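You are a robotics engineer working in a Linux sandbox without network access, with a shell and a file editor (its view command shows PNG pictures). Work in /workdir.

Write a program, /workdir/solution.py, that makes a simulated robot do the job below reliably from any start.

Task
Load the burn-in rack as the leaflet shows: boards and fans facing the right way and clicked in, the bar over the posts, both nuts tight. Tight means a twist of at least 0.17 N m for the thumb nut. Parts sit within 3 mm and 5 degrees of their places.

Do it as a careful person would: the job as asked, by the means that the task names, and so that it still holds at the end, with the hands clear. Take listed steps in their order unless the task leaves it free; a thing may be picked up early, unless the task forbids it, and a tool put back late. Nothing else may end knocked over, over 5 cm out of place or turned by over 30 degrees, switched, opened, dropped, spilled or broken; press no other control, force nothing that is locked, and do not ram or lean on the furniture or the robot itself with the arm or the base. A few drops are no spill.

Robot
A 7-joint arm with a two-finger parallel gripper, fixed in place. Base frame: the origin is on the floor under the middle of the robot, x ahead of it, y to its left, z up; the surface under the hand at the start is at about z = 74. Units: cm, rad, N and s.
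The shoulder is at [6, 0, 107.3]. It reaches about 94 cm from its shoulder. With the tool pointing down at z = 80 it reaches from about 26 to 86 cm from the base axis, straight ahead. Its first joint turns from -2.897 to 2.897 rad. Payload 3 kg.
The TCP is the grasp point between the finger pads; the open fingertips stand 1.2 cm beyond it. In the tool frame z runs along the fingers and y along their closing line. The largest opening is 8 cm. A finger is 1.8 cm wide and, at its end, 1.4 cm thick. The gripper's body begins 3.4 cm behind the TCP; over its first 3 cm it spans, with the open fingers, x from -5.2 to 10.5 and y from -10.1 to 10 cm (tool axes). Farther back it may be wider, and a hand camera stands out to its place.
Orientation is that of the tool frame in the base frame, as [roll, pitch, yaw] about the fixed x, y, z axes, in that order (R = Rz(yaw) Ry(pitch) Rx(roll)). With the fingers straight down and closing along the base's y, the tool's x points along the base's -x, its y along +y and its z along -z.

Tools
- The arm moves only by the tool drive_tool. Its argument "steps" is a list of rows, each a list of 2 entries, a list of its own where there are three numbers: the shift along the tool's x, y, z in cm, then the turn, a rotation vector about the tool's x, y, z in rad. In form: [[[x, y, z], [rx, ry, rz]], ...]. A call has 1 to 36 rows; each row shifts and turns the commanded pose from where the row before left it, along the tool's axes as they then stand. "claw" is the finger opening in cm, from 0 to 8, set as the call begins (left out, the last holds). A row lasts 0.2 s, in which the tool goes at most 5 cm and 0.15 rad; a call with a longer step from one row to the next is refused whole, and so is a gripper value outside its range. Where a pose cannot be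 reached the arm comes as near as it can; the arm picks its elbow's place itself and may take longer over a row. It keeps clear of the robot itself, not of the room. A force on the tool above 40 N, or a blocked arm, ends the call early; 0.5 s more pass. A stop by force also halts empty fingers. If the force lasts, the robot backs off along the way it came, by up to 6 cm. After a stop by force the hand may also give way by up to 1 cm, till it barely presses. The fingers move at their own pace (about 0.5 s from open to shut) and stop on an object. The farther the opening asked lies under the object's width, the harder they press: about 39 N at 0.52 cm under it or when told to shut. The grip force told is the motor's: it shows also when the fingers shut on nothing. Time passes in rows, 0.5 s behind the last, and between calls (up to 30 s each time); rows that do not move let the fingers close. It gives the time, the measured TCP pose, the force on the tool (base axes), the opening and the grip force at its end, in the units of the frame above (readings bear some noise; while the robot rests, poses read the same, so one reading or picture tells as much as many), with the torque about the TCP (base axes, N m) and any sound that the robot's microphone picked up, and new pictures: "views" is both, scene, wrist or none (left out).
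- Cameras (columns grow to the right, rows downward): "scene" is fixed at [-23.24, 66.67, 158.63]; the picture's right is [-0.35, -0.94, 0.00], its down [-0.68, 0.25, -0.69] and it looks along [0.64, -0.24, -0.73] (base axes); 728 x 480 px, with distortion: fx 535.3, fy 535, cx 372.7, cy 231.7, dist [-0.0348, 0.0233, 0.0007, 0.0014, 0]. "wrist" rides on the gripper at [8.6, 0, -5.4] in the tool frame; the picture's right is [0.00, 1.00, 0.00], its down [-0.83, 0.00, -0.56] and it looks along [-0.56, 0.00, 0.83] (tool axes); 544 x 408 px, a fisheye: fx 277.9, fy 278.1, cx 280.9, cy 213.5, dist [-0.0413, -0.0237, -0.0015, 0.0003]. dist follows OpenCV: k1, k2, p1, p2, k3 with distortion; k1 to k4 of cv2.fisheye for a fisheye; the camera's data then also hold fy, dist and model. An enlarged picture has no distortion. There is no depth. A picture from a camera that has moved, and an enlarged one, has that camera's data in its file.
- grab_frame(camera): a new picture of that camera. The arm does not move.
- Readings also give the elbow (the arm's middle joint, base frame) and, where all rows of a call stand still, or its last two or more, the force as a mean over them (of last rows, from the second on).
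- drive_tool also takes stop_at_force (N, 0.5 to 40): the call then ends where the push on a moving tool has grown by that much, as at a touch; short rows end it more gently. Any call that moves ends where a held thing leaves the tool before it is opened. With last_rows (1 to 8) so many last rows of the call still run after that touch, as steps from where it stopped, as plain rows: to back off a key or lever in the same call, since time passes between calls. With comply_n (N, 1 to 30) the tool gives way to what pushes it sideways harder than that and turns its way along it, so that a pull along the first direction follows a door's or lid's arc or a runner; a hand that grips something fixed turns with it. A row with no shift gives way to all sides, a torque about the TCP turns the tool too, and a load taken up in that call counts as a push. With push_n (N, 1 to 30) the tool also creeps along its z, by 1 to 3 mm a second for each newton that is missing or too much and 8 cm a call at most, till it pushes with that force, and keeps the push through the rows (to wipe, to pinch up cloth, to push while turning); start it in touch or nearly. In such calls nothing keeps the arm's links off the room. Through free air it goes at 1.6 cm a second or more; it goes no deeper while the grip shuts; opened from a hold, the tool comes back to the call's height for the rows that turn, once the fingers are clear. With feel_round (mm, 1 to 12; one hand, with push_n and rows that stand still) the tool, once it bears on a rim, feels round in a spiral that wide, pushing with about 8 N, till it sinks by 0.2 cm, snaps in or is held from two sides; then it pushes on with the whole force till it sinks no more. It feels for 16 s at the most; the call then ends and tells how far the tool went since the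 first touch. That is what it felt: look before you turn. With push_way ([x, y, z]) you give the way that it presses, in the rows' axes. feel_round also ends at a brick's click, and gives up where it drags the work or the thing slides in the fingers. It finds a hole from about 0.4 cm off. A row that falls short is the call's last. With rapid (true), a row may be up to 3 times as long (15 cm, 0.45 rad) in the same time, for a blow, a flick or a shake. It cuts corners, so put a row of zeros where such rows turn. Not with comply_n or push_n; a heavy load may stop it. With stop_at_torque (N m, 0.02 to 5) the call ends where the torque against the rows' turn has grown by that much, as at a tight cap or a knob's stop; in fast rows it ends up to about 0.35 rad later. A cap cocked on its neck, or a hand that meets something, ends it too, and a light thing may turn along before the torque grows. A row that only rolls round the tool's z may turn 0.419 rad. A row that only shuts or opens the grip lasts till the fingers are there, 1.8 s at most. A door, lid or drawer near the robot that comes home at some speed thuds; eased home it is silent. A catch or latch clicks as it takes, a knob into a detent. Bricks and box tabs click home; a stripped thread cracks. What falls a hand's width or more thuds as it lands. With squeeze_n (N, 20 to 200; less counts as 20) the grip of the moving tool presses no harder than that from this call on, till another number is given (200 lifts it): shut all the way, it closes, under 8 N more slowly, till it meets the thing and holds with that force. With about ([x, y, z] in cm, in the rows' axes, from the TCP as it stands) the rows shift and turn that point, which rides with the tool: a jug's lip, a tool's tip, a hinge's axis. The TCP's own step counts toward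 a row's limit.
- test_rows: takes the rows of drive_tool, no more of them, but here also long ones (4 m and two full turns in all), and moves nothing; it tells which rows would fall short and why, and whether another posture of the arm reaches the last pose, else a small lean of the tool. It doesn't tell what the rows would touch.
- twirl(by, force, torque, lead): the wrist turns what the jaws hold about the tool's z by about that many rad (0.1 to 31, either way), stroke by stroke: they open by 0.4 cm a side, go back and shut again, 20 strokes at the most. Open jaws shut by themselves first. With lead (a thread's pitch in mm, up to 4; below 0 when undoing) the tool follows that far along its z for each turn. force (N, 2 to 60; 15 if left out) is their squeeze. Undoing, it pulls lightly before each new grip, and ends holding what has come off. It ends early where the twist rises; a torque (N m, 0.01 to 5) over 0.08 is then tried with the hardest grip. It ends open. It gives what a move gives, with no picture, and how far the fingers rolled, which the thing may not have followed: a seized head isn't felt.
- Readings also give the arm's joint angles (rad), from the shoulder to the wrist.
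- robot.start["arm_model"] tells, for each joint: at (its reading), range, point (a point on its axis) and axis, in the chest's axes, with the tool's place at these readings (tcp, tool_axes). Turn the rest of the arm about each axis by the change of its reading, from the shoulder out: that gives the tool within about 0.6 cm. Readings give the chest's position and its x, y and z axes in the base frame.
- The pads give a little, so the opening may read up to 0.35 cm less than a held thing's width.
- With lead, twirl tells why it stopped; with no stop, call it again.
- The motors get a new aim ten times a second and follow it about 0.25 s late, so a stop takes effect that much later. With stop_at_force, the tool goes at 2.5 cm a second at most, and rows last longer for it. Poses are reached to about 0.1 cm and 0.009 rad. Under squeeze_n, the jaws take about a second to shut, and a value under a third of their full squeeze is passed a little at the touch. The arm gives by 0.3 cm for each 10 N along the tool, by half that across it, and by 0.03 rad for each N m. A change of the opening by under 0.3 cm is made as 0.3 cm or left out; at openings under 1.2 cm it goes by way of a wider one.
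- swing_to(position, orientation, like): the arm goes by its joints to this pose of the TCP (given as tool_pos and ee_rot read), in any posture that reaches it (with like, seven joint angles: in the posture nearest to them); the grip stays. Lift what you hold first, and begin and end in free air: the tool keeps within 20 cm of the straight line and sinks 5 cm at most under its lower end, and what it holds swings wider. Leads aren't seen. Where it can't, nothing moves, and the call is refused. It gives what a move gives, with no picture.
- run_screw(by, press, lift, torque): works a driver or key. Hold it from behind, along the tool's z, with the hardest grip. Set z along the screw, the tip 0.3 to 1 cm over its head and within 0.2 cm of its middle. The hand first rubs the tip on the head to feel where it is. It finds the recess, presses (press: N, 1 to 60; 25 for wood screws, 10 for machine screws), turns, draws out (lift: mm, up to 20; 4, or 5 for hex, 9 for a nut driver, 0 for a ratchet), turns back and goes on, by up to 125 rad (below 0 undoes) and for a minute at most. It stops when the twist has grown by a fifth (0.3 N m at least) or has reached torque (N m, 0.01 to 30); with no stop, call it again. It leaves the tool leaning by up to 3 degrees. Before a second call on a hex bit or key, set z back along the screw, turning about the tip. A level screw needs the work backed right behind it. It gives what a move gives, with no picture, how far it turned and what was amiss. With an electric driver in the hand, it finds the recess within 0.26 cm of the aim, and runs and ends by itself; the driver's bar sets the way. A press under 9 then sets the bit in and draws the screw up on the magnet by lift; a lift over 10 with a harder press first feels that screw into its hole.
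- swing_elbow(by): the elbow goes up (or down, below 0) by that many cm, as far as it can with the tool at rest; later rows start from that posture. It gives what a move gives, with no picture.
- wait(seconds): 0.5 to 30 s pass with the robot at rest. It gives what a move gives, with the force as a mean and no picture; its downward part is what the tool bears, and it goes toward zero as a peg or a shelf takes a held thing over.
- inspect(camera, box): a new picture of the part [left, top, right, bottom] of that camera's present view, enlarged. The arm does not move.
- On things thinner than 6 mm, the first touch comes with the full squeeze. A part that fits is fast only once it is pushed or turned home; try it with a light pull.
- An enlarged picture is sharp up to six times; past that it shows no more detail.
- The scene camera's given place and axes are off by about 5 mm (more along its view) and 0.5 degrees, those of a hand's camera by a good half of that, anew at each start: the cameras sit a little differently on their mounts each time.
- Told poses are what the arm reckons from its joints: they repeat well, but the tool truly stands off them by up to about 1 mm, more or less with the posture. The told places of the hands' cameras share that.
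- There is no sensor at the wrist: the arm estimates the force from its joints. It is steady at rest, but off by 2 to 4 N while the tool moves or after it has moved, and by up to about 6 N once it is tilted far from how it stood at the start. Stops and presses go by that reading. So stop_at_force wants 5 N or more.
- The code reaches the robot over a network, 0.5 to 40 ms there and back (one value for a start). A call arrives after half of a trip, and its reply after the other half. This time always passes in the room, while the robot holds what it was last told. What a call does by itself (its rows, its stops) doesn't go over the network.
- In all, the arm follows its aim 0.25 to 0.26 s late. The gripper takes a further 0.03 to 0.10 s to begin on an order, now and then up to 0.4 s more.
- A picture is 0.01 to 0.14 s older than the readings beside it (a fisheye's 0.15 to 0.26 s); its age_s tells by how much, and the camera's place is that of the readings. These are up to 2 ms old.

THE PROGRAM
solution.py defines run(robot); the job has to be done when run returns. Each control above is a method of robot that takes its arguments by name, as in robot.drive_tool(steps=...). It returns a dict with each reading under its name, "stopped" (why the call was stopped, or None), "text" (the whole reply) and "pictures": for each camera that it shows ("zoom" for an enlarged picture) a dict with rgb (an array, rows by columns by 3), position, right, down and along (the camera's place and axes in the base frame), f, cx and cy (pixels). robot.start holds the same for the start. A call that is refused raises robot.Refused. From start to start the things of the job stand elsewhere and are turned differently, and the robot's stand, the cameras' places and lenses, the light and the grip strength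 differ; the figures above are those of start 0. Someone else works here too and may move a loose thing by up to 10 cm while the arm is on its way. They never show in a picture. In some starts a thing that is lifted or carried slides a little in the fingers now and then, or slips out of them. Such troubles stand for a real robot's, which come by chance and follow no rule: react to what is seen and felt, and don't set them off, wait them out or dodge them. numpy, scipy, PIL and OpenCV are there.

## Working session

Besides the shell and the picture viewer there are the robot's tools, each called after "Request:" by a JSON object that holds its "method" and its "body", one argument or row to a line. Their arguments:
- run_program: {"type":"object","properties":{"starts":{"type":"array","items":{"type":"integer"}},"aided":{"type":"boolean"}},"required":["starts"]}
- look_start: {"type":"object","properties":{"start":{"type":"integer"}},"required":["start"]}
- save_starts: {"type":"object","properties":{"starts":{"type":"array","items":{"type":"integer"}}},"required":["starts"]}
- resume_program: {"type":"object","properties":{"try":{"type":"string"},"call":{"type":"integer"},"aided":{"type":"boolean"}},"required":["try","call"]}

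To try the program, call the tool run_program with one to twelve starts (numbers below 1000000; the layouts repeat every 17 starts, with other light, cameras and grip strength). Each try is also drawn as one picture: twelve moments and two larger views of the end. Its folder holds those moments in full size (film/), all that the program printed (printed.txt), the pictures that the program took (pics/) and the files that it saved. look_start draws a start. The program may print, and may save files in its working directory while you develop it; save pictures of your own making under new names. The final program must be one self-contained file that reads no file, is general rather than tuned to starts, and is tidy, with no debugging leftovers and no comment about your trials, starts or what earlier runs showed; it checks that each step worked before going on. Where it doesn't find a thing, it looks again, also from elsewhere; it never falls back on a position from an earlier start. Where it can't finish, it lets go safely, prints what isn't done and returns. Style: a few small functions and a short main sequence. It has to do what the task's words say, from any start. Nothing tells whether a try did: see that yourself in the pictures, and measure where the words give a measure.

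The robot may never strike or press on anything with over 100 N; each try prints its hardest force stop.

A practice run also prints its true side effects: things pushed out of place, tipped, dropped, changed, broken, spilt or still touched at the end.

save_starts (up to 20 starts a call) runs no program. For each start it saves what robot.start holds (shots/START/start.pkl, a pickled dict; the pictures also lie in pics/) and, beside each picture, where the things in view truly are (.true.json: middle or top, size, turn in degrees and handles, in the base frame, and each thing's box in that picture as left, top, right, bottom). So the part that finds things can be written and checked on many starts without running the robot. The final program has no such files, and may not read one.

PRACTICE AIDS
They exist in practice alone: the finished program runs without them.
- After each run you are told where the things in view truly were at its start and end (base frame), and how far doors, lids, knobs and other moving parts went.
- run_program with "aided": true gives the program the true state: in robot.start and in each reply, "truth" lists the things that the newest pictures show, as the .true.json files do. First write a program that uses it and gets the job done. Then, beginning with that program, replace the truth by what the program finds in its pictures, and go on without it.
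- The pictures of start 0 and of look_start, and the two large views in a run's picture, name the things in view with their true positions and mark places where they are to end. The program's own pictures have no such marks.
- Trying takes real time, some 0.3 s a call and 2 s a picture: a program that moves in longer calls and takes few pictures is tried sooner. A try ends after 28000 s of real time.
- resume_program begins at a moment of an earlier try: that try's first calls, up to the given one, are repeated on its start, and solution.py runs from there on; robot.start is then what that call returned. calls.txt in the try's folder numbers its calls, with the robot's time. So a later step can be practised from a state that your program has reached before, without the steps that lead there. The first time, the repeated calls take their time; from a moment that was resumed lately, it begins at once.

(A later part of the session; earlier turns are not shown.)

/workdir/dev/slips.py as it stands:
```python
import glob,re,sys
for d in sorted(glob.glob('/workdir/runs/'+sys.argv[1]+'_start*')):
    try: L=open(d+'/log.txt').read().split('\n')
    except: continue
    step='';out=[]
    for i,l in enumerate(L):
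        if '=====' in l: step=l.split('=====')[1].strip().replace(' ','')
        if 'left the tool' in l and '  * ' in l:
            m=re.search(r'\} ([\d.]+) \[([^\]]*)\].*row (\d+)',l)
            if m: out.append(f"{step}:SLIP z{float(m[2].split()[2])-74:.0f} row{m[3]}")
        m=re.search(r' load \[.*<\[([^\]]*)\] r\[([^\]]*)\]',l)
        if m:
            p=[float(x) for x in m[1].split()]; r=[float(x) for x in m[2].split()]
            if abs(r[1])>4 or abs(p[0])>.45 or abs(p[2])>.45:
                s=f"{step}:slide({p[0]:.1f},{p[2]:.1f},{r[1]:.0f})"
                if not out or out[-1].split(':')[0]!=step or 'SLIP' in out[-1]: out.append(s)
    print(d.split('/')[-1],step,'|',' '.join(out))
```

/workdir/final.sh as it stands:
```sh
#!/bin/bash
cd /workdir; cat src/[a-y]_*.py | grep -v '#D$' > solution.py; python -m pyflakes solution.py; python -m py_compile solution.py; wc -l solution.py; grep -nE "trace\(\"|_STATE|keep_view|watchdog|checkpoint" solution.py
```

Request:
{"method": "run_program", "body": {
  "starts": [51,52,53,55,57,58,61,62,64,65,66,67]
}}

```text
start 51: the program ran to its end; ended at 3172 s after 1304 calls; force stops 0; side effects: none; picture: runs/032_start51/film.png
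truly, at the start (base frame, cm): card guide middle [58.5, 14.9, 76.1], turned -45.0 degrees; spacer sleeve middle [58.1, 37.1, 78.2], turned -45.0 degrees; card guide middle [59.9, 22.2, 76.1], turned 131.0 degrees; spacer sleeve middle [68.7, 26.5, 78.2], turned -45.0 degrees; hold-down bar middle [36.9, 44.2, 76.8], turned -49.0 degrees; burn-in board middle [18.5, 71.6, 79.4], turned -160.0 degrees; burn-in board middle [21.6, 72.8, 79.4], turned -160.0 degrees; burn-in board middle [24.7, 73.9, 79.4], turned -160.0 degrees; burn-in board middle [27.8, 75.0, 79.4], turned -160.0 degrees; burn-in board middle [30.9, 76.2, 79.4], turned -160.0 degrees; burn-in board middle [34.0, 77.3, 79.4], turned -160.0 degrees; cooling fan middle [65.1, 40.4, 78.2], turned -45.0 degrees; thumb nut middle [63.5, 34.4, 75.5], turned 62.0 degrees; cooling fan middle [72.0, 33.6, 78.2], turned -45.0 degrees; thumb nut middle [82.7, 28.8, 74.7], turned -121.0 degrees
truly, at the end (base frame, cm): card guide middle [41.7, 48.8, 77.5], turned 135.0 degrees; spacer sleeve middle [48.0, 49.5, 82.7], turned -19.0 degrees; card guide middle [46.4, 53.4, 77.5], turned -45.0 degrees; spacer sleeve middle [36.8, 61.4, 78.8], turned -10.0 degrees; hold-down bar middle [36.8, 44.1, 76.8], turned -49.0 degrees; burn-in board middle [39.2, 56.0, 80.8], turned -45.0 degrees; burn-in board middle [41.3, 53.9, 80.8], turned -45.0 degrees; burn-in board middle [43.4, 51.8, 80.8], turned -45.0 degrees; burn-in board middle [45.5, 49.6, 80.8], turned -45.0 degrees; burn-in board middle [47.7, 47.5, 80.8], turned -45.0 degrees; burn-in board middle [49.8, 45.4, 80.8], turned -45.0 degrees; cooling fan middle [51.8, 53.0, 78.8], turned -45.0 degrees; thumb nut middle [63.5, 34.3, 75.5], turned 62.0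 degrees; cooling fan middle [45.9, 58.9, 78.8], turned -45.0 degrees; thumb nut middle [82.7, 28.8, 74.7], turned -121.0 degrees; leaflet middle [69.8, 61.5, 87.3], turned -55.0 degrees
CRASH

start 52: the program ran to its end; ended at 3432 s after 1454 calls; force stops 0; side effects: none; picture: runs/032_start52/film.png
truly, at the start (base frame, cm): card guide middle [52.8, 21.1, 76.1], turned -59.0 degrees; spacer sleeve middle [55.2, 31.0, 78.2], turned -44.0 degrees; card guide middle [59.8, 44.3, 76.1], turned 43.0 degrees; spacer sleeve middle [66.0, 20.5, 78.2], turned -44.0 degrees; hold-down bar middle [29.6, 34.4, 76.8], turned -36.0 degrees; burn-in board middle [12.5, 53.0, 79.4], turned -123.0 degrees; burn-in board middle [14.3, 55.8, 79.4], turned -123.0 degrees; burn-in board middle [16.1, 58.5, 79.4], turned -123.0 degrees; burn-in board middle [17.9, 61.3, 79.4], turned -123.0 degrees; burn-in board middle [19.8, 64.0, 79.4], turned -123.0 degrees; burn-in board middle [21.6, 66.8, 79.4], turned -123.0 degrees; cooling fan middle [62.3, 34.3, 78.2], turned -44.0 degrees; thumb nut middle [58.7, 27.6, 75.5], turned -44.0 degrees; cooling fan middle [69.1, 27.6, 78.2], turned -44.0 degrees; thumb nut middle [74.6, 34.5, 74.7], turned 135.0 degrees
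truly, at the end (base frame, cm): card guide middle [42.8, 49.9, 77.5], turned -45.0 degrees; spacer sleeve middle [33.2, 57.9, 78.8], turned -31.0 degrees; card guide middle [38.2, 45.3, 77.5], turned 135.0 degrees; spacer sleeve middle [50.9, 40.2, 78.8], turned 56.0 degrees; hold-down bar middle [42.0, 49.1, 85.1], turned -45.0 degrees; burn-in board middle [35.6, 52.5, 80.8], turned -45.0 degrees; burn-in board middle [37.8, 50.4, 80.8], turned -45.0 degrees; burn-in board middle [39.9, 48.2, 80.8], turned -45.0 degrees; burn-in board middle [42.0, 46.1, 80.8], turned -45.0 degrees; burn-in board middle [44.1, 44.0, 80.8], turned -44.0 degrees; burn-in board middle [46.2, 41.9, 80.8], turned -45.0 degrees; cooling fan middle [48.3, 49.4, 78.8], turned -45.0 degrees; thumb nut middle [50.8, 40.2, 83.8], turned -96.0 degrees; cooling fan middle [42.4, 55.4, 78.8], turned -45.0 degrees; thumb nut middle [33.2, 57.9, 83.8], turned -161.0 degrees; leaflet middle [53.9, 77.5, 87.3], turned -55.0 degrees
The rack is loaded.

start 53: the program ran to its end; ended at 2230 s after 1035 calls; force stops 0; side effects: none; picture: runs/032_start53/film.png
truly, at the start (base frame, cm): card guide middle [73.4, 28.2, 76.1], turned 116.0 degrees; spacer sleeve middle [54.7, 20.3, 78.2], turned -49.0 degrees; card guide middle [51.2, 10.3, 76.1], turned 150.0 degrees; spacer sleeve middle [64.5, 9.0, 78.2], turned -49.0 degrees; hold-down bar middle [36.1, 31.7, 76.8], turned -53.0 degrees; burn-in board middle [15.7, 51.3, 79.4], turned -123.0 degrees; burn-in board middle [17.6, 54.0, 79.4], turned -123.0 degrees; burn-in board middle [19.4, 56.8, 79.4], turned -123.0 degrees; burn-in board middle [21.2, 59.5, 79.4], turned -123.0 degrees; burn-in board middle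 [23.0, 62.3, 79.4], turned -123.0 degrees; burn-in board middle [24.8, 65.1, 79.4], turned -123.0 degrees; cooling fan middle [62.0, 23.0, 78.2], turned -49.0 degrees; thumb nut middle [58.7, 18.4, 75.5], turned 150.0 degrees; cooling fan middle [68.3, 15.8, 78.2], turned -49.0 degrees; thumb nut middle [60.4, 13.3, 75.5], turned 7.0 degrees; fittings holder middle [62.2, 16.9, 75.1], turned -49.0 degrees
truly, at the end (base frame, cm): card guide middle [38.2, 38.2, 77.5], turned 135.0 degrees; spacer sleeve middle [50.8, 33.2, 78.8], turned 56.0 degrees; card guide middle [42.8, 42.8, 77.5], turned -45.0 degrees; spacer sleeve middle [33.2, 50.8, 78.8], turned -6.0 degrees; hold-down bar middle [42.0, 42.0, 85.1], turned 135.0 degrees; burn-in board middle [35.6, 45.4, 80.8], turned -45.0 degrees; burn-in board middle [37.8, 43.3, 80.8], turned -45.0 degrees; burn-in board middle [39.9, 41.2, 80.8], turned -45.0 degrees; burn-in board middle [42.0, 39.0, 80.8], turned -45.0 degrees; burn-in board middle [44.1, 36.9, 80.8], turned -44.0 degrees; burn-in board middle [46.2, 34.8, 80.8], turned -45.0 degrees; cooling fan middle [48.3, 42.4, 78.8], turned -45.0 degrees; thumb nut middle [33.2, 50.8, 83.8], turned -179.0 degrees; cooling fan middle [42.4, 48.3, 78.8], turned -45.0 degrees; thumb nut middle [50.8, 33.2, 83.8], turned 13.0 degrees; leaflet middle [55.6, 65.0, 87.3], turned -65.0 degrees
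The rack is loaded.

start 55: the program ran to its end; ended at 3517 s after 1512 calls; force stops 0; side effects: none; picture: runs/032_start55/film.png
truly, at the start (base frame, cm): card guide middle [52.8, 21.8, 76.1], turned 49.0 degrees; spacer sleeve middle [61.4, 18.5, 78.2], turned -33.0 degrees; card guide middle [63.6, 4.9, 76.1], turned -48.0 degrees; spacer sleeve middle [73.9, 10.3, 78.2], turned -33.0 degrees; hold-down bar middle [35.4, 28.2, 76.8], turned 118.0 degrees; burn-in board middle [13.4, 41.9, 79.4], turned -128.0 degrees; burn-in board middle [15.4, 44.5, 79.4], turned -128.0 degrees; burn-in board middle [17.4, 47.1, 79.4], turned -128.0 degrees; burn-in board middle [19.5, 49.7, 79.4], turned -128.0 degrees; burn-in board middle [21.5, 52.3, 79.4], turned -128.0 degrees; burn-in board middle [23.5, 54.9, 79.4], turned -128.0 degrees; cooling fan middle [67.7, 23.1, 78.2], turned -33.0 degrees; thumb nut middle [65.5, 15.8, 75.5], turned -33.0 degrees; cooling fan middle [75.7, 17.8, 78.2], turned -33.0 degrees; thumb nut middle [69.8, 13.0, 75.5], turned -33.0 degrees; fittings holder middle [69.6, 17.3, 75.1], turned -33.0 degrees
truly, at the end (base frame, cm): card guide middle [41.7, 34.6, 77.5], turned 135.0 degrees; spacer sleeve middle [54.4, 29.6, 78.8], turned 95.0 degrees; card guide middle [46.4, 39.3, 77.5], turned -45.0 degrees; spacer sleeve middle [36.8, 47.3, 78.8], turned 36.0 degrees; hold-down bar middle [45.5, 38.5, 85.1], turned -45.0 degrees; burn-in board middle [39.2, 41.9, 80.8], turned -45.0 degrees; burn-in board middle [41.3, 39.7, 80.8], turned -45.0 degrees; burn-in board middle [43.4, 37.6, 80.8], turned -45.0 degrees; burn-in board middle [45.5, 35.5, 80.8], turned -45.0 degrees; burn-in board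 middle [47.7, 33.4, 80.8], turned -45.0 degrees; burn-in board middle [49.8, 31.2, 80.8], turned -45.0 degrees; cooling fan middle [51.8, 38.8, 78.8], turned -45.0 degrees; thumb nut middle [54.4, 29.6, 83.8], turned 31.0 degrees; cooling fan middle [45.9, 44.8, 78.8], turned -45.0 degrees; thumb nut middle [36.7, 47.3, 83.8], turned -52.0 degrees; leaflet middle [69.9, 50.4, 87.3], turned -53.0 degrees
The rack is loaded.

start 57: the program ran to its end; ended at 3306 s after 1431 calls; force stops 0; side effects: none; picture: runs/032_start57/film.png
truly, at the start (base frame, cm): card guide middle [45.1, 3.4, 76.1], turned -37.0 degrees; spacer sleeve middle [56.8, 24.0, 78.2], turned -49.0 degrees; card guide middle [61.1, 2.6, 76.1], turned 101.0 degrees; spacer sleeve middle [66.6, 12.6, 78.2], turned -49.0 degrees; hold-down bar middle [36.4, 22.5, 76.8], turned -35.0 degrees; burn-in board middle [14.9, 50.8, 79.4], turned -126.0 degrees; burn-in board middle [16.8, 53.5, 79.4], turned -126.0 degrees; burn-in board middle [18.7, 56.2, 79.4], turned -126.0 degrees; burn-in board middle [20.7, 58.9, 79.4], turned -126.0 degrees; burn-in board middle [22.6, 61.5, 79.4], turned -126.0 degrees; burn-in board middle [24.5, 64.2, 79.4], turned -126.0 degrees; cooling fan middle [64.1, 26.7, 78.2], turned -49.0 degrees; thumb nut middle [60.0, 20.3, 75.5], turned -49.0 degrees; cooling fan middle [70.4, 19.4, 78.2], turned -49.0 degrees; thumb nut middle [63.4, 16.3, 75.5], turned -49.0 degrees; fittings holder middle [64.4, 20.6, 75.1], turned -49.0 degrees
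truly, at the end (base frame, cm): card guide middle [34.7, 34.7, 77.5], turned 135.0 degrees; spacer sleeve middle [29.7, 47.3, 78.8], turned -40.0 degrees; card guide middle [39.3, 39.3, 77.5], turned -45.0 degrees; spacer sleeve middle [47.3, 29.7, 78.8], turned 116.0 degrees; hold-down bar middle [38.5, 38.5, 85.1], turned 135.0 degrees; burn-in board middle [32.1, 41.9, 80.8], turned -45.0 degrees; burn-in board middle [34.2, 39.7, 80.8], turned -45.0 degrees; burn-in board middle [36.4, 37.6, 80.8], turned -44.0 degrees; burn-in board middle [38.5, 35.5, 80.8], turned -45.0 degrees; burn-in board middle [40.6, 33.4, 80.8], turned -45.0 degrees; burn-in board middle [42.7, 31.2, 80.8], turned -45.0 degrees; cooling fan middle [44.8, 38.8, 78.8], turned -45.0 degrees; thumb nut middle [47.3, 29.6, 83.8], turned -45.0 degrees; cooling fan middle [38.8, 44.8, 78.8], turned -45.0 degrees; thumb nut middle [29.6, 47.3, 83.8], turned -43.0 degrees; leaflet middle [63.5, 52.4, 87.3], turned -47.0 degrees
The rack is loaded.

start 58: the program ran to its end; ended at 4145 s after 1744 calls; force stops 0; side effects: none; picture: runs/032_start58/film.png
truly, at the start (base frame, cm): card guide middle [68.1, 6.6, 76.1], turned -54.0 degrees; spacer sleeve middle [59.7, 31.3, 78.2], turned -53.0 degrees; card guide middle [46.4, 29.1, 76.1], turned -35.0 degrees; spacer sleeve middle [68.7, 19.3, 78.2], turned -53.0 degrees; hold-down bar middle [38.7, 26.7, 76.8], turned -49.0 degrees; burn-in board middle [23.4, 58.0, 79.4], turned -117.0 degrees; burn-in board middle [24.9, 61.0, 79.4], turned -117.0 degrees; burn-in board middle [26.4, 63.9, 79.4], turned -117.0 degrees; burn-in board middle [27.9, 66.8, 79.4], turned -117.0 degrees; burn-in board middle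 [29.4, 69.8, 79.4], turned -117.0 degrees; burn-in board middle [30.9, 72.7, 79.4], turned -117.0 degrees; cooling fan middle [67.2, 33.5, 78.2], turned -53.0 degrees; thumb nut middle [64.4, 28.6, 75.5], turned 77.0 degrees; cooling fan middle [72.9, 25.9, 78.2], turned -53.0 degrees; thumb nut middle [65.8, 23.2, 75.5], turned -53.0 degrees
truly, at the end (base frame, cm): card guide middle [46.3, 46.4, 77.5], turned -45.0 degrees; spacer sleeve middle [36.6, 54.4, 78.8], turned -36.0 degrees; card guide middle [41.7, 41.7, 77.5], turned 135.0 degrees; hold-down bar middle [45.6, 45.6, 85.1], turned 135.0 degrees; burn-in board middle [39.2, 48.9, 80.8], turned -45.0 degrees; burn-in board middle [41.3, 46.8, 80.8], turned -45.0 degrees; burn-in board middle [43.4, 44.7, 80.8], turned -45.0 degrees; burn-in board middle [45.5, 42.6, 80.8], turned -45.0 degrees; burn-in board middle [47.7, 40.5, 80.8], turned -45.0 degrees; burn-in board middle [49.8, 38.3, 80.8], turned -45.0 degrees; cooling fan middle [45.9, 51.8, 78.8], turned -45.0 degrees; thumb nut middle [54.4, 36.7, 83.8], turned 88.0 degrees; cooling fan middle [51.8, 45.9, 78.8], turned -45.0 degrees; thumb nut middle [36.7, 54.4, 83.8], turned -47.0 degrees; board holder middle [27.4, 65.8, 74.7], turned -28.0 degrees; fittings holder middle [67.0, 27.4, 75.1], turned -53.0 degrees
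The rack is loaded.

start 61: the program ran to its end; ended at 3677 s after 1529 calls; force stops 0; side effects: none; picture: runs/032_start61/film.png
truly, at the start (base frame, cm): card guide middle [44.6, 6.4, 76.1], turned 128.0 degrees; spacer sleeve middle [62.9, 12.6, 78.2], turned -47.0 degrees; card guide middle [63.2, 0.5, 76.1], turned 150.0 degrees; spacer sleeve middle [73.1, 1.7, 78.2], turned -47.0 degrees; hold-down bar middle [38.6, 21.8, 76.8], turned 133.0 degrees; burn-in board middle [15.9, 44.2, 79.4], turned -169.0 degrees; burn-in board middle [19.2, 44.8, 79.4], turned -169.0 degrees; burn-in board middle [22.4, 45.5, 79.4], turned -169.0 degrees; burn-in board middle [25.6, 46.1, 79.4], turned -169.0 degrees; burn-in board middle [28.9, 46.8, 79.4], turned -169.0 degrees; burn-in board middle [32.1, 47.4, 79.4], turned -169.0 degrees; cooling fan middle [70.0, 15.7, 78.2], turned -47.0 degrees; thumb nut middle [66.2, 9.1, 75.5], turned -47.0 degrees; cooling fan middle [76.6, 8.6, 78.2], turned -47.0 degrees; thumb nut middle [69.8, 5.3, 75.5], turned -47.0 degrees; board holder middle [24.5, 45.9, 74.7], turned -79.0 degrees
truly, at the end (base frame, cm): card guide middle [41.8, 27.6, 77.5], turned 135.0 degrees; spacer sleeve middle [54.3, 37.5, 74.7], turned 24.0 degrees; card guide middle [46.4, 32.2, 77.5], turned -45.0 degrees; spacer sleeve middle [36.8, 40.2, 78.8], turned -8.0 degrees; hold-down bar middle [38.6, 21.8, 76.8], turned 133.0 degrees; burn-in board middle [39.2, 34.8, 80.8], turned -45.0 degrees; burn-in board middle [41.3, 32.7, 80.8], turned -45.0 degrees; burn-in board middle [43.4, 30.5, 80.8], turned -45.0 degrees; burn-in board middle [45.5, 28.4, 80.8], turned -45.0 degrees; burn-in board middle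 [47.7, 26.3, 80.8], turned -45.0 degrees; burn-in board middle [49.8, 24.2, 80.8], turned -45.0 degrees; cooling fan middle [51.8, 31.7, 78.8], turned -45.0 degrees; thumb nut middle [69.1, 9.8, 75.5], turned -47.0 degrees; cooling fan middle [45.9, 37.7, 78.8], turned -45.0 degrees; thumb nut middle [69.8, 5.3, 75.5], turned -47.0 degrees; fittings holder middle [70.5, 9.6, 75.1], turned -47.0 degrees
CRASH

start 62: the program ran to its end; ended at 3614 s after 1518 calls; force stops 0; side effects: bi bar is still touched; picture: runs/032_start62/film.png
truly, at the start (base frame, cm): card guide middle [57.5, 1.7, 76.1], turned -48.0 degrees; spacer sleeve middle [69.6, 20.1, 78.2], turned -52.0 degrees; card guide middle [63.4, 8.5, 76.1], turned 113.0 degrees; spacer sleeve middle [78.9, 8.3, 78.2], turned -52.0 degrees; hold-down bar middle [38.9, 23.6, 76.8], turned -53.0 degrees; burn-in board middle [30.8, 47.3, 79.4], turned -131.0 degrees; burn-in board middle [32.9, 49.8, 79.4], turned -131.0 degrees; burn-in board middle [35.1, 52.3, 79.4], turned -131.0 degrees; burn-in board middle [37.2, 54.8, 79.4], turned -131.0 degrees; burn-in board middle [39.4, 57.3, 79.4], turned -131.0 degrees; burn-in board middle [41.5, 59.8, 79.4], turned -131.0 degrees; cooling fan middle [77.0, 22.5, 78.2], turned -52.0 degrees; thumb nut middle [72.7, 16.2, 75.5], turned -52.0 degrees; cooling fan middle [83.0, 14.9, 78.2], turned -52.0 degrees; thumb nut middle [75.9, 12.1, 75.5], turned -52.0 degrees
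truly, at the end (base frame, cm): card guide middle [49.9, 35.8, 77.5], turned -45.0 degrees; spacer sleeve middle [40.3, 43.8, 78.8], turned -7.0 degrees; card guide middle [45.3, 31.1, 77.5], turned 135.0 degrees; spacer sleeve middle [57.9, 26.0, 78.8], turned -130.0 degrees; hold-down bar middle [44.0, 6.3, 104.3], turned -27.0 degrees; burn-in board middle [42.7, 38.3, 80.8], turned -45.0 degrees; burn-in board middle [44.8, 36.2, 80.8], turned -45.0 degrees; burn-in board middle [46.9, 34.1, 80.8], turned -45.0 degrees; burn-in board middle [49.1, 32.0, 80.8], turned -45.0 degrees; burn-in board middle [51.2, 29.8, 80.8], turned -45.0 degrees; burn-in board middle [53.3, 27.7, 80.8], turned -45.0 degrees; cooling fan middle [55.4, 35.3, 78.8], turned -45.0 degrees; thumb nut middle [72.6, 16.2, 75.5], turned -51.0 degrees; cooling fan middle [49.4, 41.2, 78.8], turned -45.0 degrees; thumb nut middle [75.8, 12.1, 75.5], turned -51.0 degrees
CRASH

start 64: the program ran to its end; ended at 3609 s after 1546 calls; force stops 0; side effects: bi bar is still touched; picture: runs/032_start64/film.png
truly, at the start (base frame, cm): card guide middle [63.4, 4.8, 76.1], turned -45.0 degrees; spacer sleeve middle [75.5, 25.1, 78.2], turned -37.0 degrees; card guide middle [72.9, 15.0, 76.1], turned -38.0 degrees; spacer sleeve middle [87.5, 16.1, 78.2], turned -37.0 degrees; hold-down bar middle [48.7, 31.9, 76.8], turned -57.0 degrees; burn-in board middle [34.4, 56.5, 79.4], turned -109.0 degrees; burn-in board middle [35.5, 59.7, 79.4], turned -109.0 degrees; burn-in board middle [36.5, 62.8, 79.4], turned -109.0 degrees; burn-in board middle [37.6, 65.9, 79.4], turned -109.0 degrees; burn-in board middle [38.6, 69.0, 79.4], turned -109.0 degrees; burn-in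 board middle [39.7, 72.2, 79.4], turned -109.0 degrees; cooling fan middle [82.0, 29.3, 78.2], turned -37.0 degrees; thumb nut middle [68.8, 28.2, 74.7], turned 62.0 degrees; cooling fan middle [89.7, 23.6, 78.2], turned -37.0 degrees; thumb nut middle [83.6, 19.1, 75.5], turned -37.0 degrees
truly, at the end (base frame, cm): card guide middle [57.0, 42.8, 77.5], turned -45.0 degrees; spacer sleeve middle [65.0, 33.1, 78.8], turned 66.0 degrees; card guide middle [52.4, 38.2, 77.5], turned 135.0 degrees; spacer sleeve middle [47.3, 50.8, 78.8], turned -81.0 degrees; hold-down bar middle [65.0, 35.0, 96.4], turned 94.0 degrees; burn-in board middle [49.8, 45.4, 80.8], turned -45.0 degrees; burn-in board middle [51.9, 43.3, 80.8], turned -45.0 degrees; burn-in board middle [54.0, 41.2, 80.8], turned -45.0 degrees; burn-in board middle [56.1, 39.0, 80.8], turned -45.0 degrees; burn-in board middle [58.3, 36.9, 80.8], turned -45.0 degrees; burn-in board middle [60.4, 34.8, 80.8], turned -45.0 degrees; cooling fan middle [62.4, 42.4, 78.8], turned -45.0 degrees; thumb nut middle [70.2, 28.0, 74.7], turned 62.0 degrees; cooling fan middle [56.5, 48.3, 78.8], turned -45.0 degrees; thumb nut middle [83.6, 19.0, 75.5], turned -37.0 degrees; leaflet middle [83.3, 54.5, 87.3], turned -49.0 degrees
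CRASH

start 65: the program ran to its end; ended at 3895 s after 1677 calls; force stops 0; side effects: bi guide1 on the floor; picture: runs/032_start65/film.png
truly, at the start (base frame, cm): card guide middle [75.6, 18.6, 76.1], turned 128.0 degrees; spacer sleeve middle [72.1, 32.1, 78.2], turned -45.0 degrees; card guide middle [58.8, 23.2, 76.1], turned 138.0 degrees; spacer sleeve middle [82.8, 21.5, 78.2], turned -45.0 degrees; hold-down bar middle [30.8, 38.8, 76.8], turned -50.0 degrees; burn-in board middle [29.4, 55.7, 79.4], turned -105.0 degrees; burn-in board middle [30.2, 58.9, 79.4], turned -105.0 degrees; burn-in board middle [31.1, 62.1, 79.4], turned -105.0 degrees; burn-in board middle [31.9, 65.3, 79.4], turned -105.0 degrees; burn-in board middle [32.8, 68.5, 79.4], turned -105.0 degrees; burn-in board middle [33.6, 71.7, 79.4], turned -105.0 degrees; cooling fan middle [79.2, 35.4, 78.2], turned -45.0 degrees; thumb nut middle [75.6, 28.6, 75.5], turned -45.0 degrees; cooling fan middle [86.0, 28.6, 78.2], turned -45.0 degrees; thumb nut middle [85.8, 19.9, 74.9], turned -54.0 degrees; board holder middle [31.6, 64.2, 74.7], turned -15.0 degrees
truly, at the end (base frame, cm): card guide middle [48.8, 41.7, 77.5], turned 135.0 degrees; spacer sleeve middle [61.5, 36.8, 78.8], turned 55.0 degrees; card guide middle [15.0, 34.6, 0.6], turned -25.0 degrees; spacer sleeve middle [43.8, 54.4, 78.8], turned 2.0 degrees; hold-down bar middle [33.9, 42.0, 74.7], turned -53.0 degrees; burn-in board middle [46.2, 48.9, 80.8], turned -45.0 degrees; burn-in board middle [48.4, 46.8, 80.8], turned -45.0 degrees; burn-in board middle [50.5, 44.7, 80.8], turned -45.0 degrees; burn-in board middle [52.6, 42.6, 80.8], turned -45.0 degrees; burn-in board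 middle [54.7, 40.4, 80.8], turned -45.0 degrees; burn-in board middle [56.8, 38.3, 80.8], turned -45.0 degrees; cooling fan middle [53.0, 51.8, 78.8], turned -45.0 degrees; thumb nut middle [75.6, 28.6, 75.5], turned -45.0 degrees; cooling fan middle [58.9, 45.9, 78.8], turned -45.0 degrees; thumb nut middle [85.8, 19.9, 74.9], turned -54.0 degrees; board holder middle [31.7, 64.1, 74.7], turned -15.0 degrees
CRASH

start 66: the program ran to its end; ended at 2907 s after 1125 calls; force stops 0; side effects: none; picture: runs/032_start66/film.png
truly, at the start (base frame, cm): card guide middle [52.3, 16.9, 76.1], turned 149.0 degrees; spacer sleeve middle [65.2, 33.5, 78.2], turned -55.0 degrees; card guide middle [55.1, 24.1, 76.1], turned -58.0 degrees; spacer sleeve middle [73.8, 21.2, 78.2], turned -55.0 degrees; hold-down bar middle [38.2, 42.1, 76.8], turned -38.0 degrees; burn-in board middle [20.4, 61.9, 79.4], turned -141.0 degrees; burn-in board middle [23.0, 64.0, 79.4], turned -141.0 degrees; burn-in board middle [25.6, 66.1, 79.4], turned -141.0 degrees; burn-in board middle [28.1, 68.1, 79.4], turned -141.0 degrees; burn-in board middle [30.7, 70.2, 79.4], turned -141.0 degrees; burn-in board middle [33.3, 72.3, 79.4], turned -141.0 degrees; cooling fan middle [70.5, 42.3, 75.8], turned -134.0 degrees; thumb nut middle [60.4, 37.3, 75.0], turned -111.0 degrees; cooling fan middle [78.2, 27.6, 78.2], turned -55.0 degrees; thumb nut middle [71.0, 25.2, 75.5], turned -55.0 degrees
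truly, at the end (base frame, cm): card guide middle [49.9, 49.9, 77.5], turned -45.0 degrees; spacer sleeve middle [65.2, 33.5, 78.2], turned -55.0 degrees; card guide middle [45.3, 45.3, 77.5], turned 135.0 degrees; spacer sleeve middle [73.8, 21.2, 78.2], turned -55.0 degrees; hold-down bar middle [38.2, 42.1, 76.8], turned -38.0 degrees; burn-in board middle [42.7, 52.5, 80.8], turned -45.0 degrees; burn-in board middle [44.8, 50.3, 80.8], turned -45.0 degrees; burn-in board middle [46.9, 48.2, 80.8], turned -45.0 degrees; burn-in board middle [49.1, 46.1, 80.8], turned -45.0 degrees; burn-in board middle [51.2, 44.0, 80.8], turned -45.0 degrees; burn-in board middle [53.3, 41.9, 80.8], turned -45.0 degrees; cooling fan middle [68.0, 26.8, 77.0], turned -158.0 degrees; thumb nut middle [60.4, 37.3, 75.0], turned -111.0 degrees; cooling fan middle [78.2, 27.6, 78.2], turned -55.0 degrees; thumb nut middle [71.0, 25.2, 75.5], turned -55.0 degrees; fittings holder middle [72.4, 29.3, 75.1], turned -55.0 degrees
CRASH

start 67: the program ran to its end; ended at 4376 s after 1611 calls; force stops 0; side effects: none; picture: runs/032_start67/film.png
truly, at the start (base frame, cm): card guide middle [56.0, 16.8, 76.1], turned 138.0 degrees; spacer sleeve middle [59.3, 35.4, 78.2], turned -53.0 degrees; card guide middle [59.3, 20.9, 76.1], turned -41.0 degrees; spacer sleeve middle [68.4, 23.4, 78.2], turned -53.0 degrees; hold-down bar middle [33.3, 36.3, 76.8], turned -40.0 degrees; burn-in board middle [14.9, 71.7, 79.4], turned -166.0 degrees; burn-in board middle [18.1, 72.5, 79.4], turned -166.0 degrees; burn-in board middle [21.3, 73.3, 79.4], turned -166.0 degrees; burn-in board middle [24.5, 74.1, 79.4], turned -166.0 degrees; burn-in board middle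 [27.7, 74.9, 79.4], turned -166.0 degrees; burn-in board middle [30.9, 75.7, 79.4], turned -166.0 degrees; cooling fan middle [60.3, 55.3, 75.2], turned -116.0 degrees; thumb nut middle [62.6, 36.5, 75.5], turned -64.0 degrees; cooling fan middle [72.6, 30.0, 78.2], turned -53.0 degrees; thumb nut middle [65.4, 27.3, 75.5], turned -53.0 degrees
truly, at the end (base frame, cm): card guide middle [46.4, 53.4, 77.5], turned -45.0 degrees; spacer sleeve middle [54.4, 43.8, 78.8], turned 23.0 degrees; card guide middle [41.7, 48.8, 77.5], turned 135.0 degrees; hold-down bar middle [45.5, 52.6, 85.1], turned -45.0 degrees; burn-in board middle [39.2, 56.0, 80.8], turned -45.0 degrees; burn-in board middle [41.3, 53.9, 80.8], turned -45.0 degrees; burn-in board middle [43.4, 51.8, 80.8], turned -45.0 degrees; burn-in board middle [45.5, 49.6, 80.8], turned -45.0 degrees; burn-in board middle [47.7, 47.5, 80.8], turned -46.0 degrees; burn-in board middle [49.8, 45.4, 80.8], turned -45.0 degrees; cooling fan middle [45.9, 58.9, 78.8], turned -45.0 degrees; thumb nut middle [54.4, 48.6, 76.5], turned -167.0 degrees; cooling fan middle [51.8, 53.0, 78.8], turned -45.0 degrees; thumb nut middle [36.7, 61.4, 83.8], turned -46.0 degrees; fittings holder middle [66.7, 31.5, 75.1], turned -53.0 degrees; leaflet middle [71.0, 70.7, 87.3], turned -49.0 degrees
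CRASH
```

```bash
cd /workdir; ./final.sh 2>/dev/null; python dev/slips.py 032; for d in runs/032_*; do echo $d $(grep -c "no low way" $d/log.txt) $(grep -c INJECT $d/log.txt) $(grep -E "^[0-9]+s" $d/log.txt | tail -1 | cut -d' ' -f1); grep -E "TROUBLE|drag|unwound|FAILED" $d/log.txt | grep -v injected | cut -c1-120; grep -A40 Traceback $d/log.txt | grep -E "Error|in (plan|move_on|carry|route|low_way|travel|put_away|tour|drag)" ; done
```

```text
1774 solution.py
032_start51 sleeve11 | board5:slide(0.6,1.4,-12) board7:SLIP z4 row7 sleeve10:slide(-0.1,0.8,-0)
032_start52 nut14 | 
032_start53 nut14 | guide0:SLIP z6 row17
032_start55 nut14 | board7:SLIP z11 row13 board7:slide(0.2,0.5,1) sleeve11:SLIP z8 row36
032_start57 nut14 | 
032_start58 nut14 | board4:SLIP z9 row16 board5:SLIP z15 row8 board6:slide(0.1,0.7,-1) fan9:SLIP z4 row1 fan9:SLIP z8 row13
032_start61 sleeve11 | 
032_start62 bar12 | 
032_start64 bar12 | board7:SLIP z10 row26 board7:SLIP z5 row12 fan8:slide(1.8,1.2,-2) fan8:SLIP z5 row13
032_start65 bar12 | 
032_start66 fan8 | guide1:SLIP z6 row11 guide1:SLIP z4 row36 board4:slide(0.1,0.4,-4) board7:SLIP z10 row16
032_start67 nut14 | 
runs/032_start51 0 3 6510s
547s c101 v26 TROUBLE the hand finds no way to take a guide
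596s c107 v28 TROUBLE the hand finds no way to take a guide
730s c169 v38 drag <[44.84 38.75 76.89] r[-46.59 173.87   0.  ]> [ 14.41 -16.66  -0.  ]
1740s c639 v118 TROUBLE the board does not click in
1922s c679 v124 TROUBLE a part has slipped out of the fingers
4403s c1095 v202 TROUBLE the hand finds no way to take a sleeve
4679s c1107 v206 TROUBLE the hand finds no way to take a sleeve
4962s c1179 v220 TROUBLE the hand finds no way to take a sleeve
5144s c1191 v224 TROUBLE the hand finds no way to take a sleeve
5249s c1203 v228 TROUBLE the hand finds no way to take a sleeve
5402s c1215 v232 TROUBLE the hand finds no way to take a sleeve
5799s c1239 v239 TROUBLE the hand finds no way to take a sleeve
6031s c1251 v243 TROUBLE the hand finds no way to take a sleeve
6068s c1257 v245 TROUBLE the hand finds no way to take a sleeve
6232s c1269 v249 TROUBLE the hand finds no way to take a sleeve
6358s c1286 v254 TROUBLE the hand finds no way to take a sleeve
6385s c1292 v256 TROUBLE the hand finds no way to take a sleeve
6510s c1304 v260 TROUBLE the hand finds no way to take a sleeve
  File "solution.py", line 1695, in move_on
  File "solution.py", line 1125, in tour
  File "solution.py", line 1033, in route
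    if _time.time() - _STATE.get("t", _time.time()) > 1500 or _time.time() - _T0 > 6500: raise RuntimeError("watchdog")
RuntimeError: watchdog
runs/032_start52 0 5 5376s
1711s c554 v104 drag <[38.91 35.07 76.97] r[-46.59 173.87   0.  ]> [-14.93  13.11  -0.  ]
3267s c893 v167 TROUBLE the fan is no longer where it was
runs/032_start53 0 1 2212s
524s c75 v21 TROUBLE a part has slipped out of the fingers
runs/032_start55 0 5 4931s
999s c291 v54 unwound [0.74 -0.43 0.03 2.35 0.02 1.22 -0.72]
1752s c635 v115 TROUBLE a part has slipped out of the fingers
1830s c653 v120 drag <[27.63 49.82 77.02] r[ 46.59 173.87  -0.  ]> [ 6.62  5.91 -0.  ]
1898s c679 v125 drag <[30.09 52.24 76.88] r[ 46.59 173.87  -0.  ]> [ 4.15  3.57 -0.  ]
3243s c1155 v210 TROUBLE a part has slipped out of the fingers
runs/032_start57 0 4 4529s
runs/032_start58 0 6 6313s
1261s c332 v66 TROUBLE a part has slipped out of the fingers
1796s c516 v97 TROUBLE a part has slipped out of the fingers
3918s c1015 v185 TROUBLE the hand finds no way to take a fan
4302s c1030 v189 TROUBLE the hand finds no way to take a fan
5132s c1209 v219 TROUBLE a part has slipped out of the fingers
5408s c1288 v233 TROUBLE a part has slipped out of the fingers
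runs/032_start61 0 2 6534s
4139s c1070 v230 TROUBLE a sleeve was not found
5685s c1330 v302 TROUBLE a sleeve was not found
  File "solution.py", line 1695, in move_on
  File "solution.py", line 1125, in tour
  File "solution.py", line 1033, in route
    if _time.time() - _STATE.get("t", _time.time()) > 1500 or _time.time() - _T0 > 6500: raise RuntimeError("watchdog")
RuntimeError: watchdog
runs/032_start62 2 6 6538s
3025s c939 v176 TROUBLE the fan is no longer where it was
6537s c1518 v309 TROUBLE a bar was not found
  File "solution.py", line 1695, in move_on
  File "solution.py", line 1125, in tour
  File "solution.py", line 1033, in route
    if _time.time() - _STATE.get("t", _time.time()) > 1500 or _time.time() - _T0 > 6500: raise RuntimeError("watchdog")
RuntimeError: watchdog
runs/032_start64 0 6 6531s
1511s c622 v115 TROUBLE a part has slipped out of the fingers
1693s c666 v122 TROUBLE a part has slipped out of the fingers
3372s c1008 v179 TROUBLE a part has slipped out of the fingers
6531s c1546 v298 TROUBLE a bar was not found
  File "solution.py", line 1695, in move_on
  File "solution.py", line 1125, in tour
  File "solution.py", line 1033, in route
    if _time.time() - _STATE.get("t", _time.time()) > 1500 or _time.time() - _T0 > 6500: raise RuntimeError("watchdog")
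RuntimeError: watchdog
runs/032_start65 2 5 6524s
4192s c936 v190 TROUBLE there is no clear way for the hand
5606s c1469 v283 TROUBLE the bar cannot be turned upright
5750s c1498 v287 TROUBLE the bar cannot be turned upright
5896s c1525 v291 TROUBLE the bar cannot be turned upright
6038s c1550 v295 TROUBLE the bar cannot be turned upright
6169s c1579 v299 TROUBLE the bar cannot be turned upright
6245s c1609 v303 TROUBLE the bar cannot be turned upright
6338s c1639 v307 TROUBLE the bar cannot be turned upright
6439s c1664 v311 TROUBLE the bar cannot be turned upright
  File "solution.py", line 1703, in move_on
  File "solution.py", line 1043, in travel
  File "solution.py", line 1033, in route
    if _time.time() - _STATE.get("t", _time.time()) > 1500 or _time.time() - _T0 > 6500: raise RuntimeError("watchdog")
RuntimeError: watchdog
runs/032_start66 0 3 6547s
687s c179 v38 TROUBLE a part has slipped out of the fingers
1121s c217 v45 TROUBLE a part has slipped out of the fingers
3047s c778 v141 TROUBLE a part has slipped out of the fingers
6482s c1111 v219 TROUBLE a fan was not found
  File "solution.py", line 1703, in move_on
  File "solution.py", line 1043, in travel
  File "solution.py", line 1033, in route
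    if _time.time() - _STATE.get("t", _time.time()) > 1500 or _time.time() - _T0 > 6500: raise RuntimeError("watchdog")
RuntimeError: watchdog
runs/032_start67 0 3 6504s
3788s c1210 v202 drag <[55.35 48.72 79.61] r[  -0. -145.   -0.]> [  9.22 -16.28  -0.  ]
4098s c1243 v209 drag <[55.33 48.67 79.63] r[  -0. -145.   -0.]> [  9.24 -16.23  -0.  ]
4380s c1274 v216 drag <[55.25 48.7  79.62] r[  -0. -145.   -0.]> [  9.32 -16.27  -0.  ]
4628s c1309 v223 drag <[55.25 48.72 79.58] r[  -0. -145.   -0.]> [  9.33 -16.29  -0.  ]
4944s c1341 v230 drag <[55.23 48.69 79.65] r[  -0. -145.   -0.]> [  9.35 -16.27  -0.  ]
5120s c1375 v237 drag <[55.22 48.71 79.58] r[  -0. -145.   -0.]> [  9.37 -16.28  -0.  ]
5222s c1407 v244 drag <[55.2  48.71 79.63] r[  -0. -145.   -0.]> [  9.39 -16.29  -0.  ]
5409s c1437 v251 drag <[55.19 48.75 79.64] r[  -0. -145.   -0.]> [  7.4  -10.34  -0.  ]
5628s c1473 v258 drag <[55.17 48.74 79.62] r[  -0. -145.   -0.]> [  7.42 -10.34  -0.  ]
5935s c1506 v265 TROUBLE the hand finds no way to take a nut
6065s c1521 v269 drag <[55.17 48.81 79.62] r[  -0. -145.   -0.]> [  7.43 -10.4   -0.  ]
6229s c1559 v276 drag <[55.18 48.8  79.59] r[  -0. -145.   -0.]> [  7.42 -10.4   -0.  ]
6442s c1592 v283 drag <[55.16 48.8  79.6 ] r[  -0. -145.   -0.]> [  7.44 -10.4   -0.  ]
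  File "solution.py", line 1695, in move_on
  File "solution.py", line 1125, in tour
  File "solution.py", line 1033, in route
    if _time.time() - _STATE.get("t", _time.time()) > 1500 or _time.time() - _T0 > 6500: raise RuntimeError("watchdog")
RuntimeError: watchdog
```

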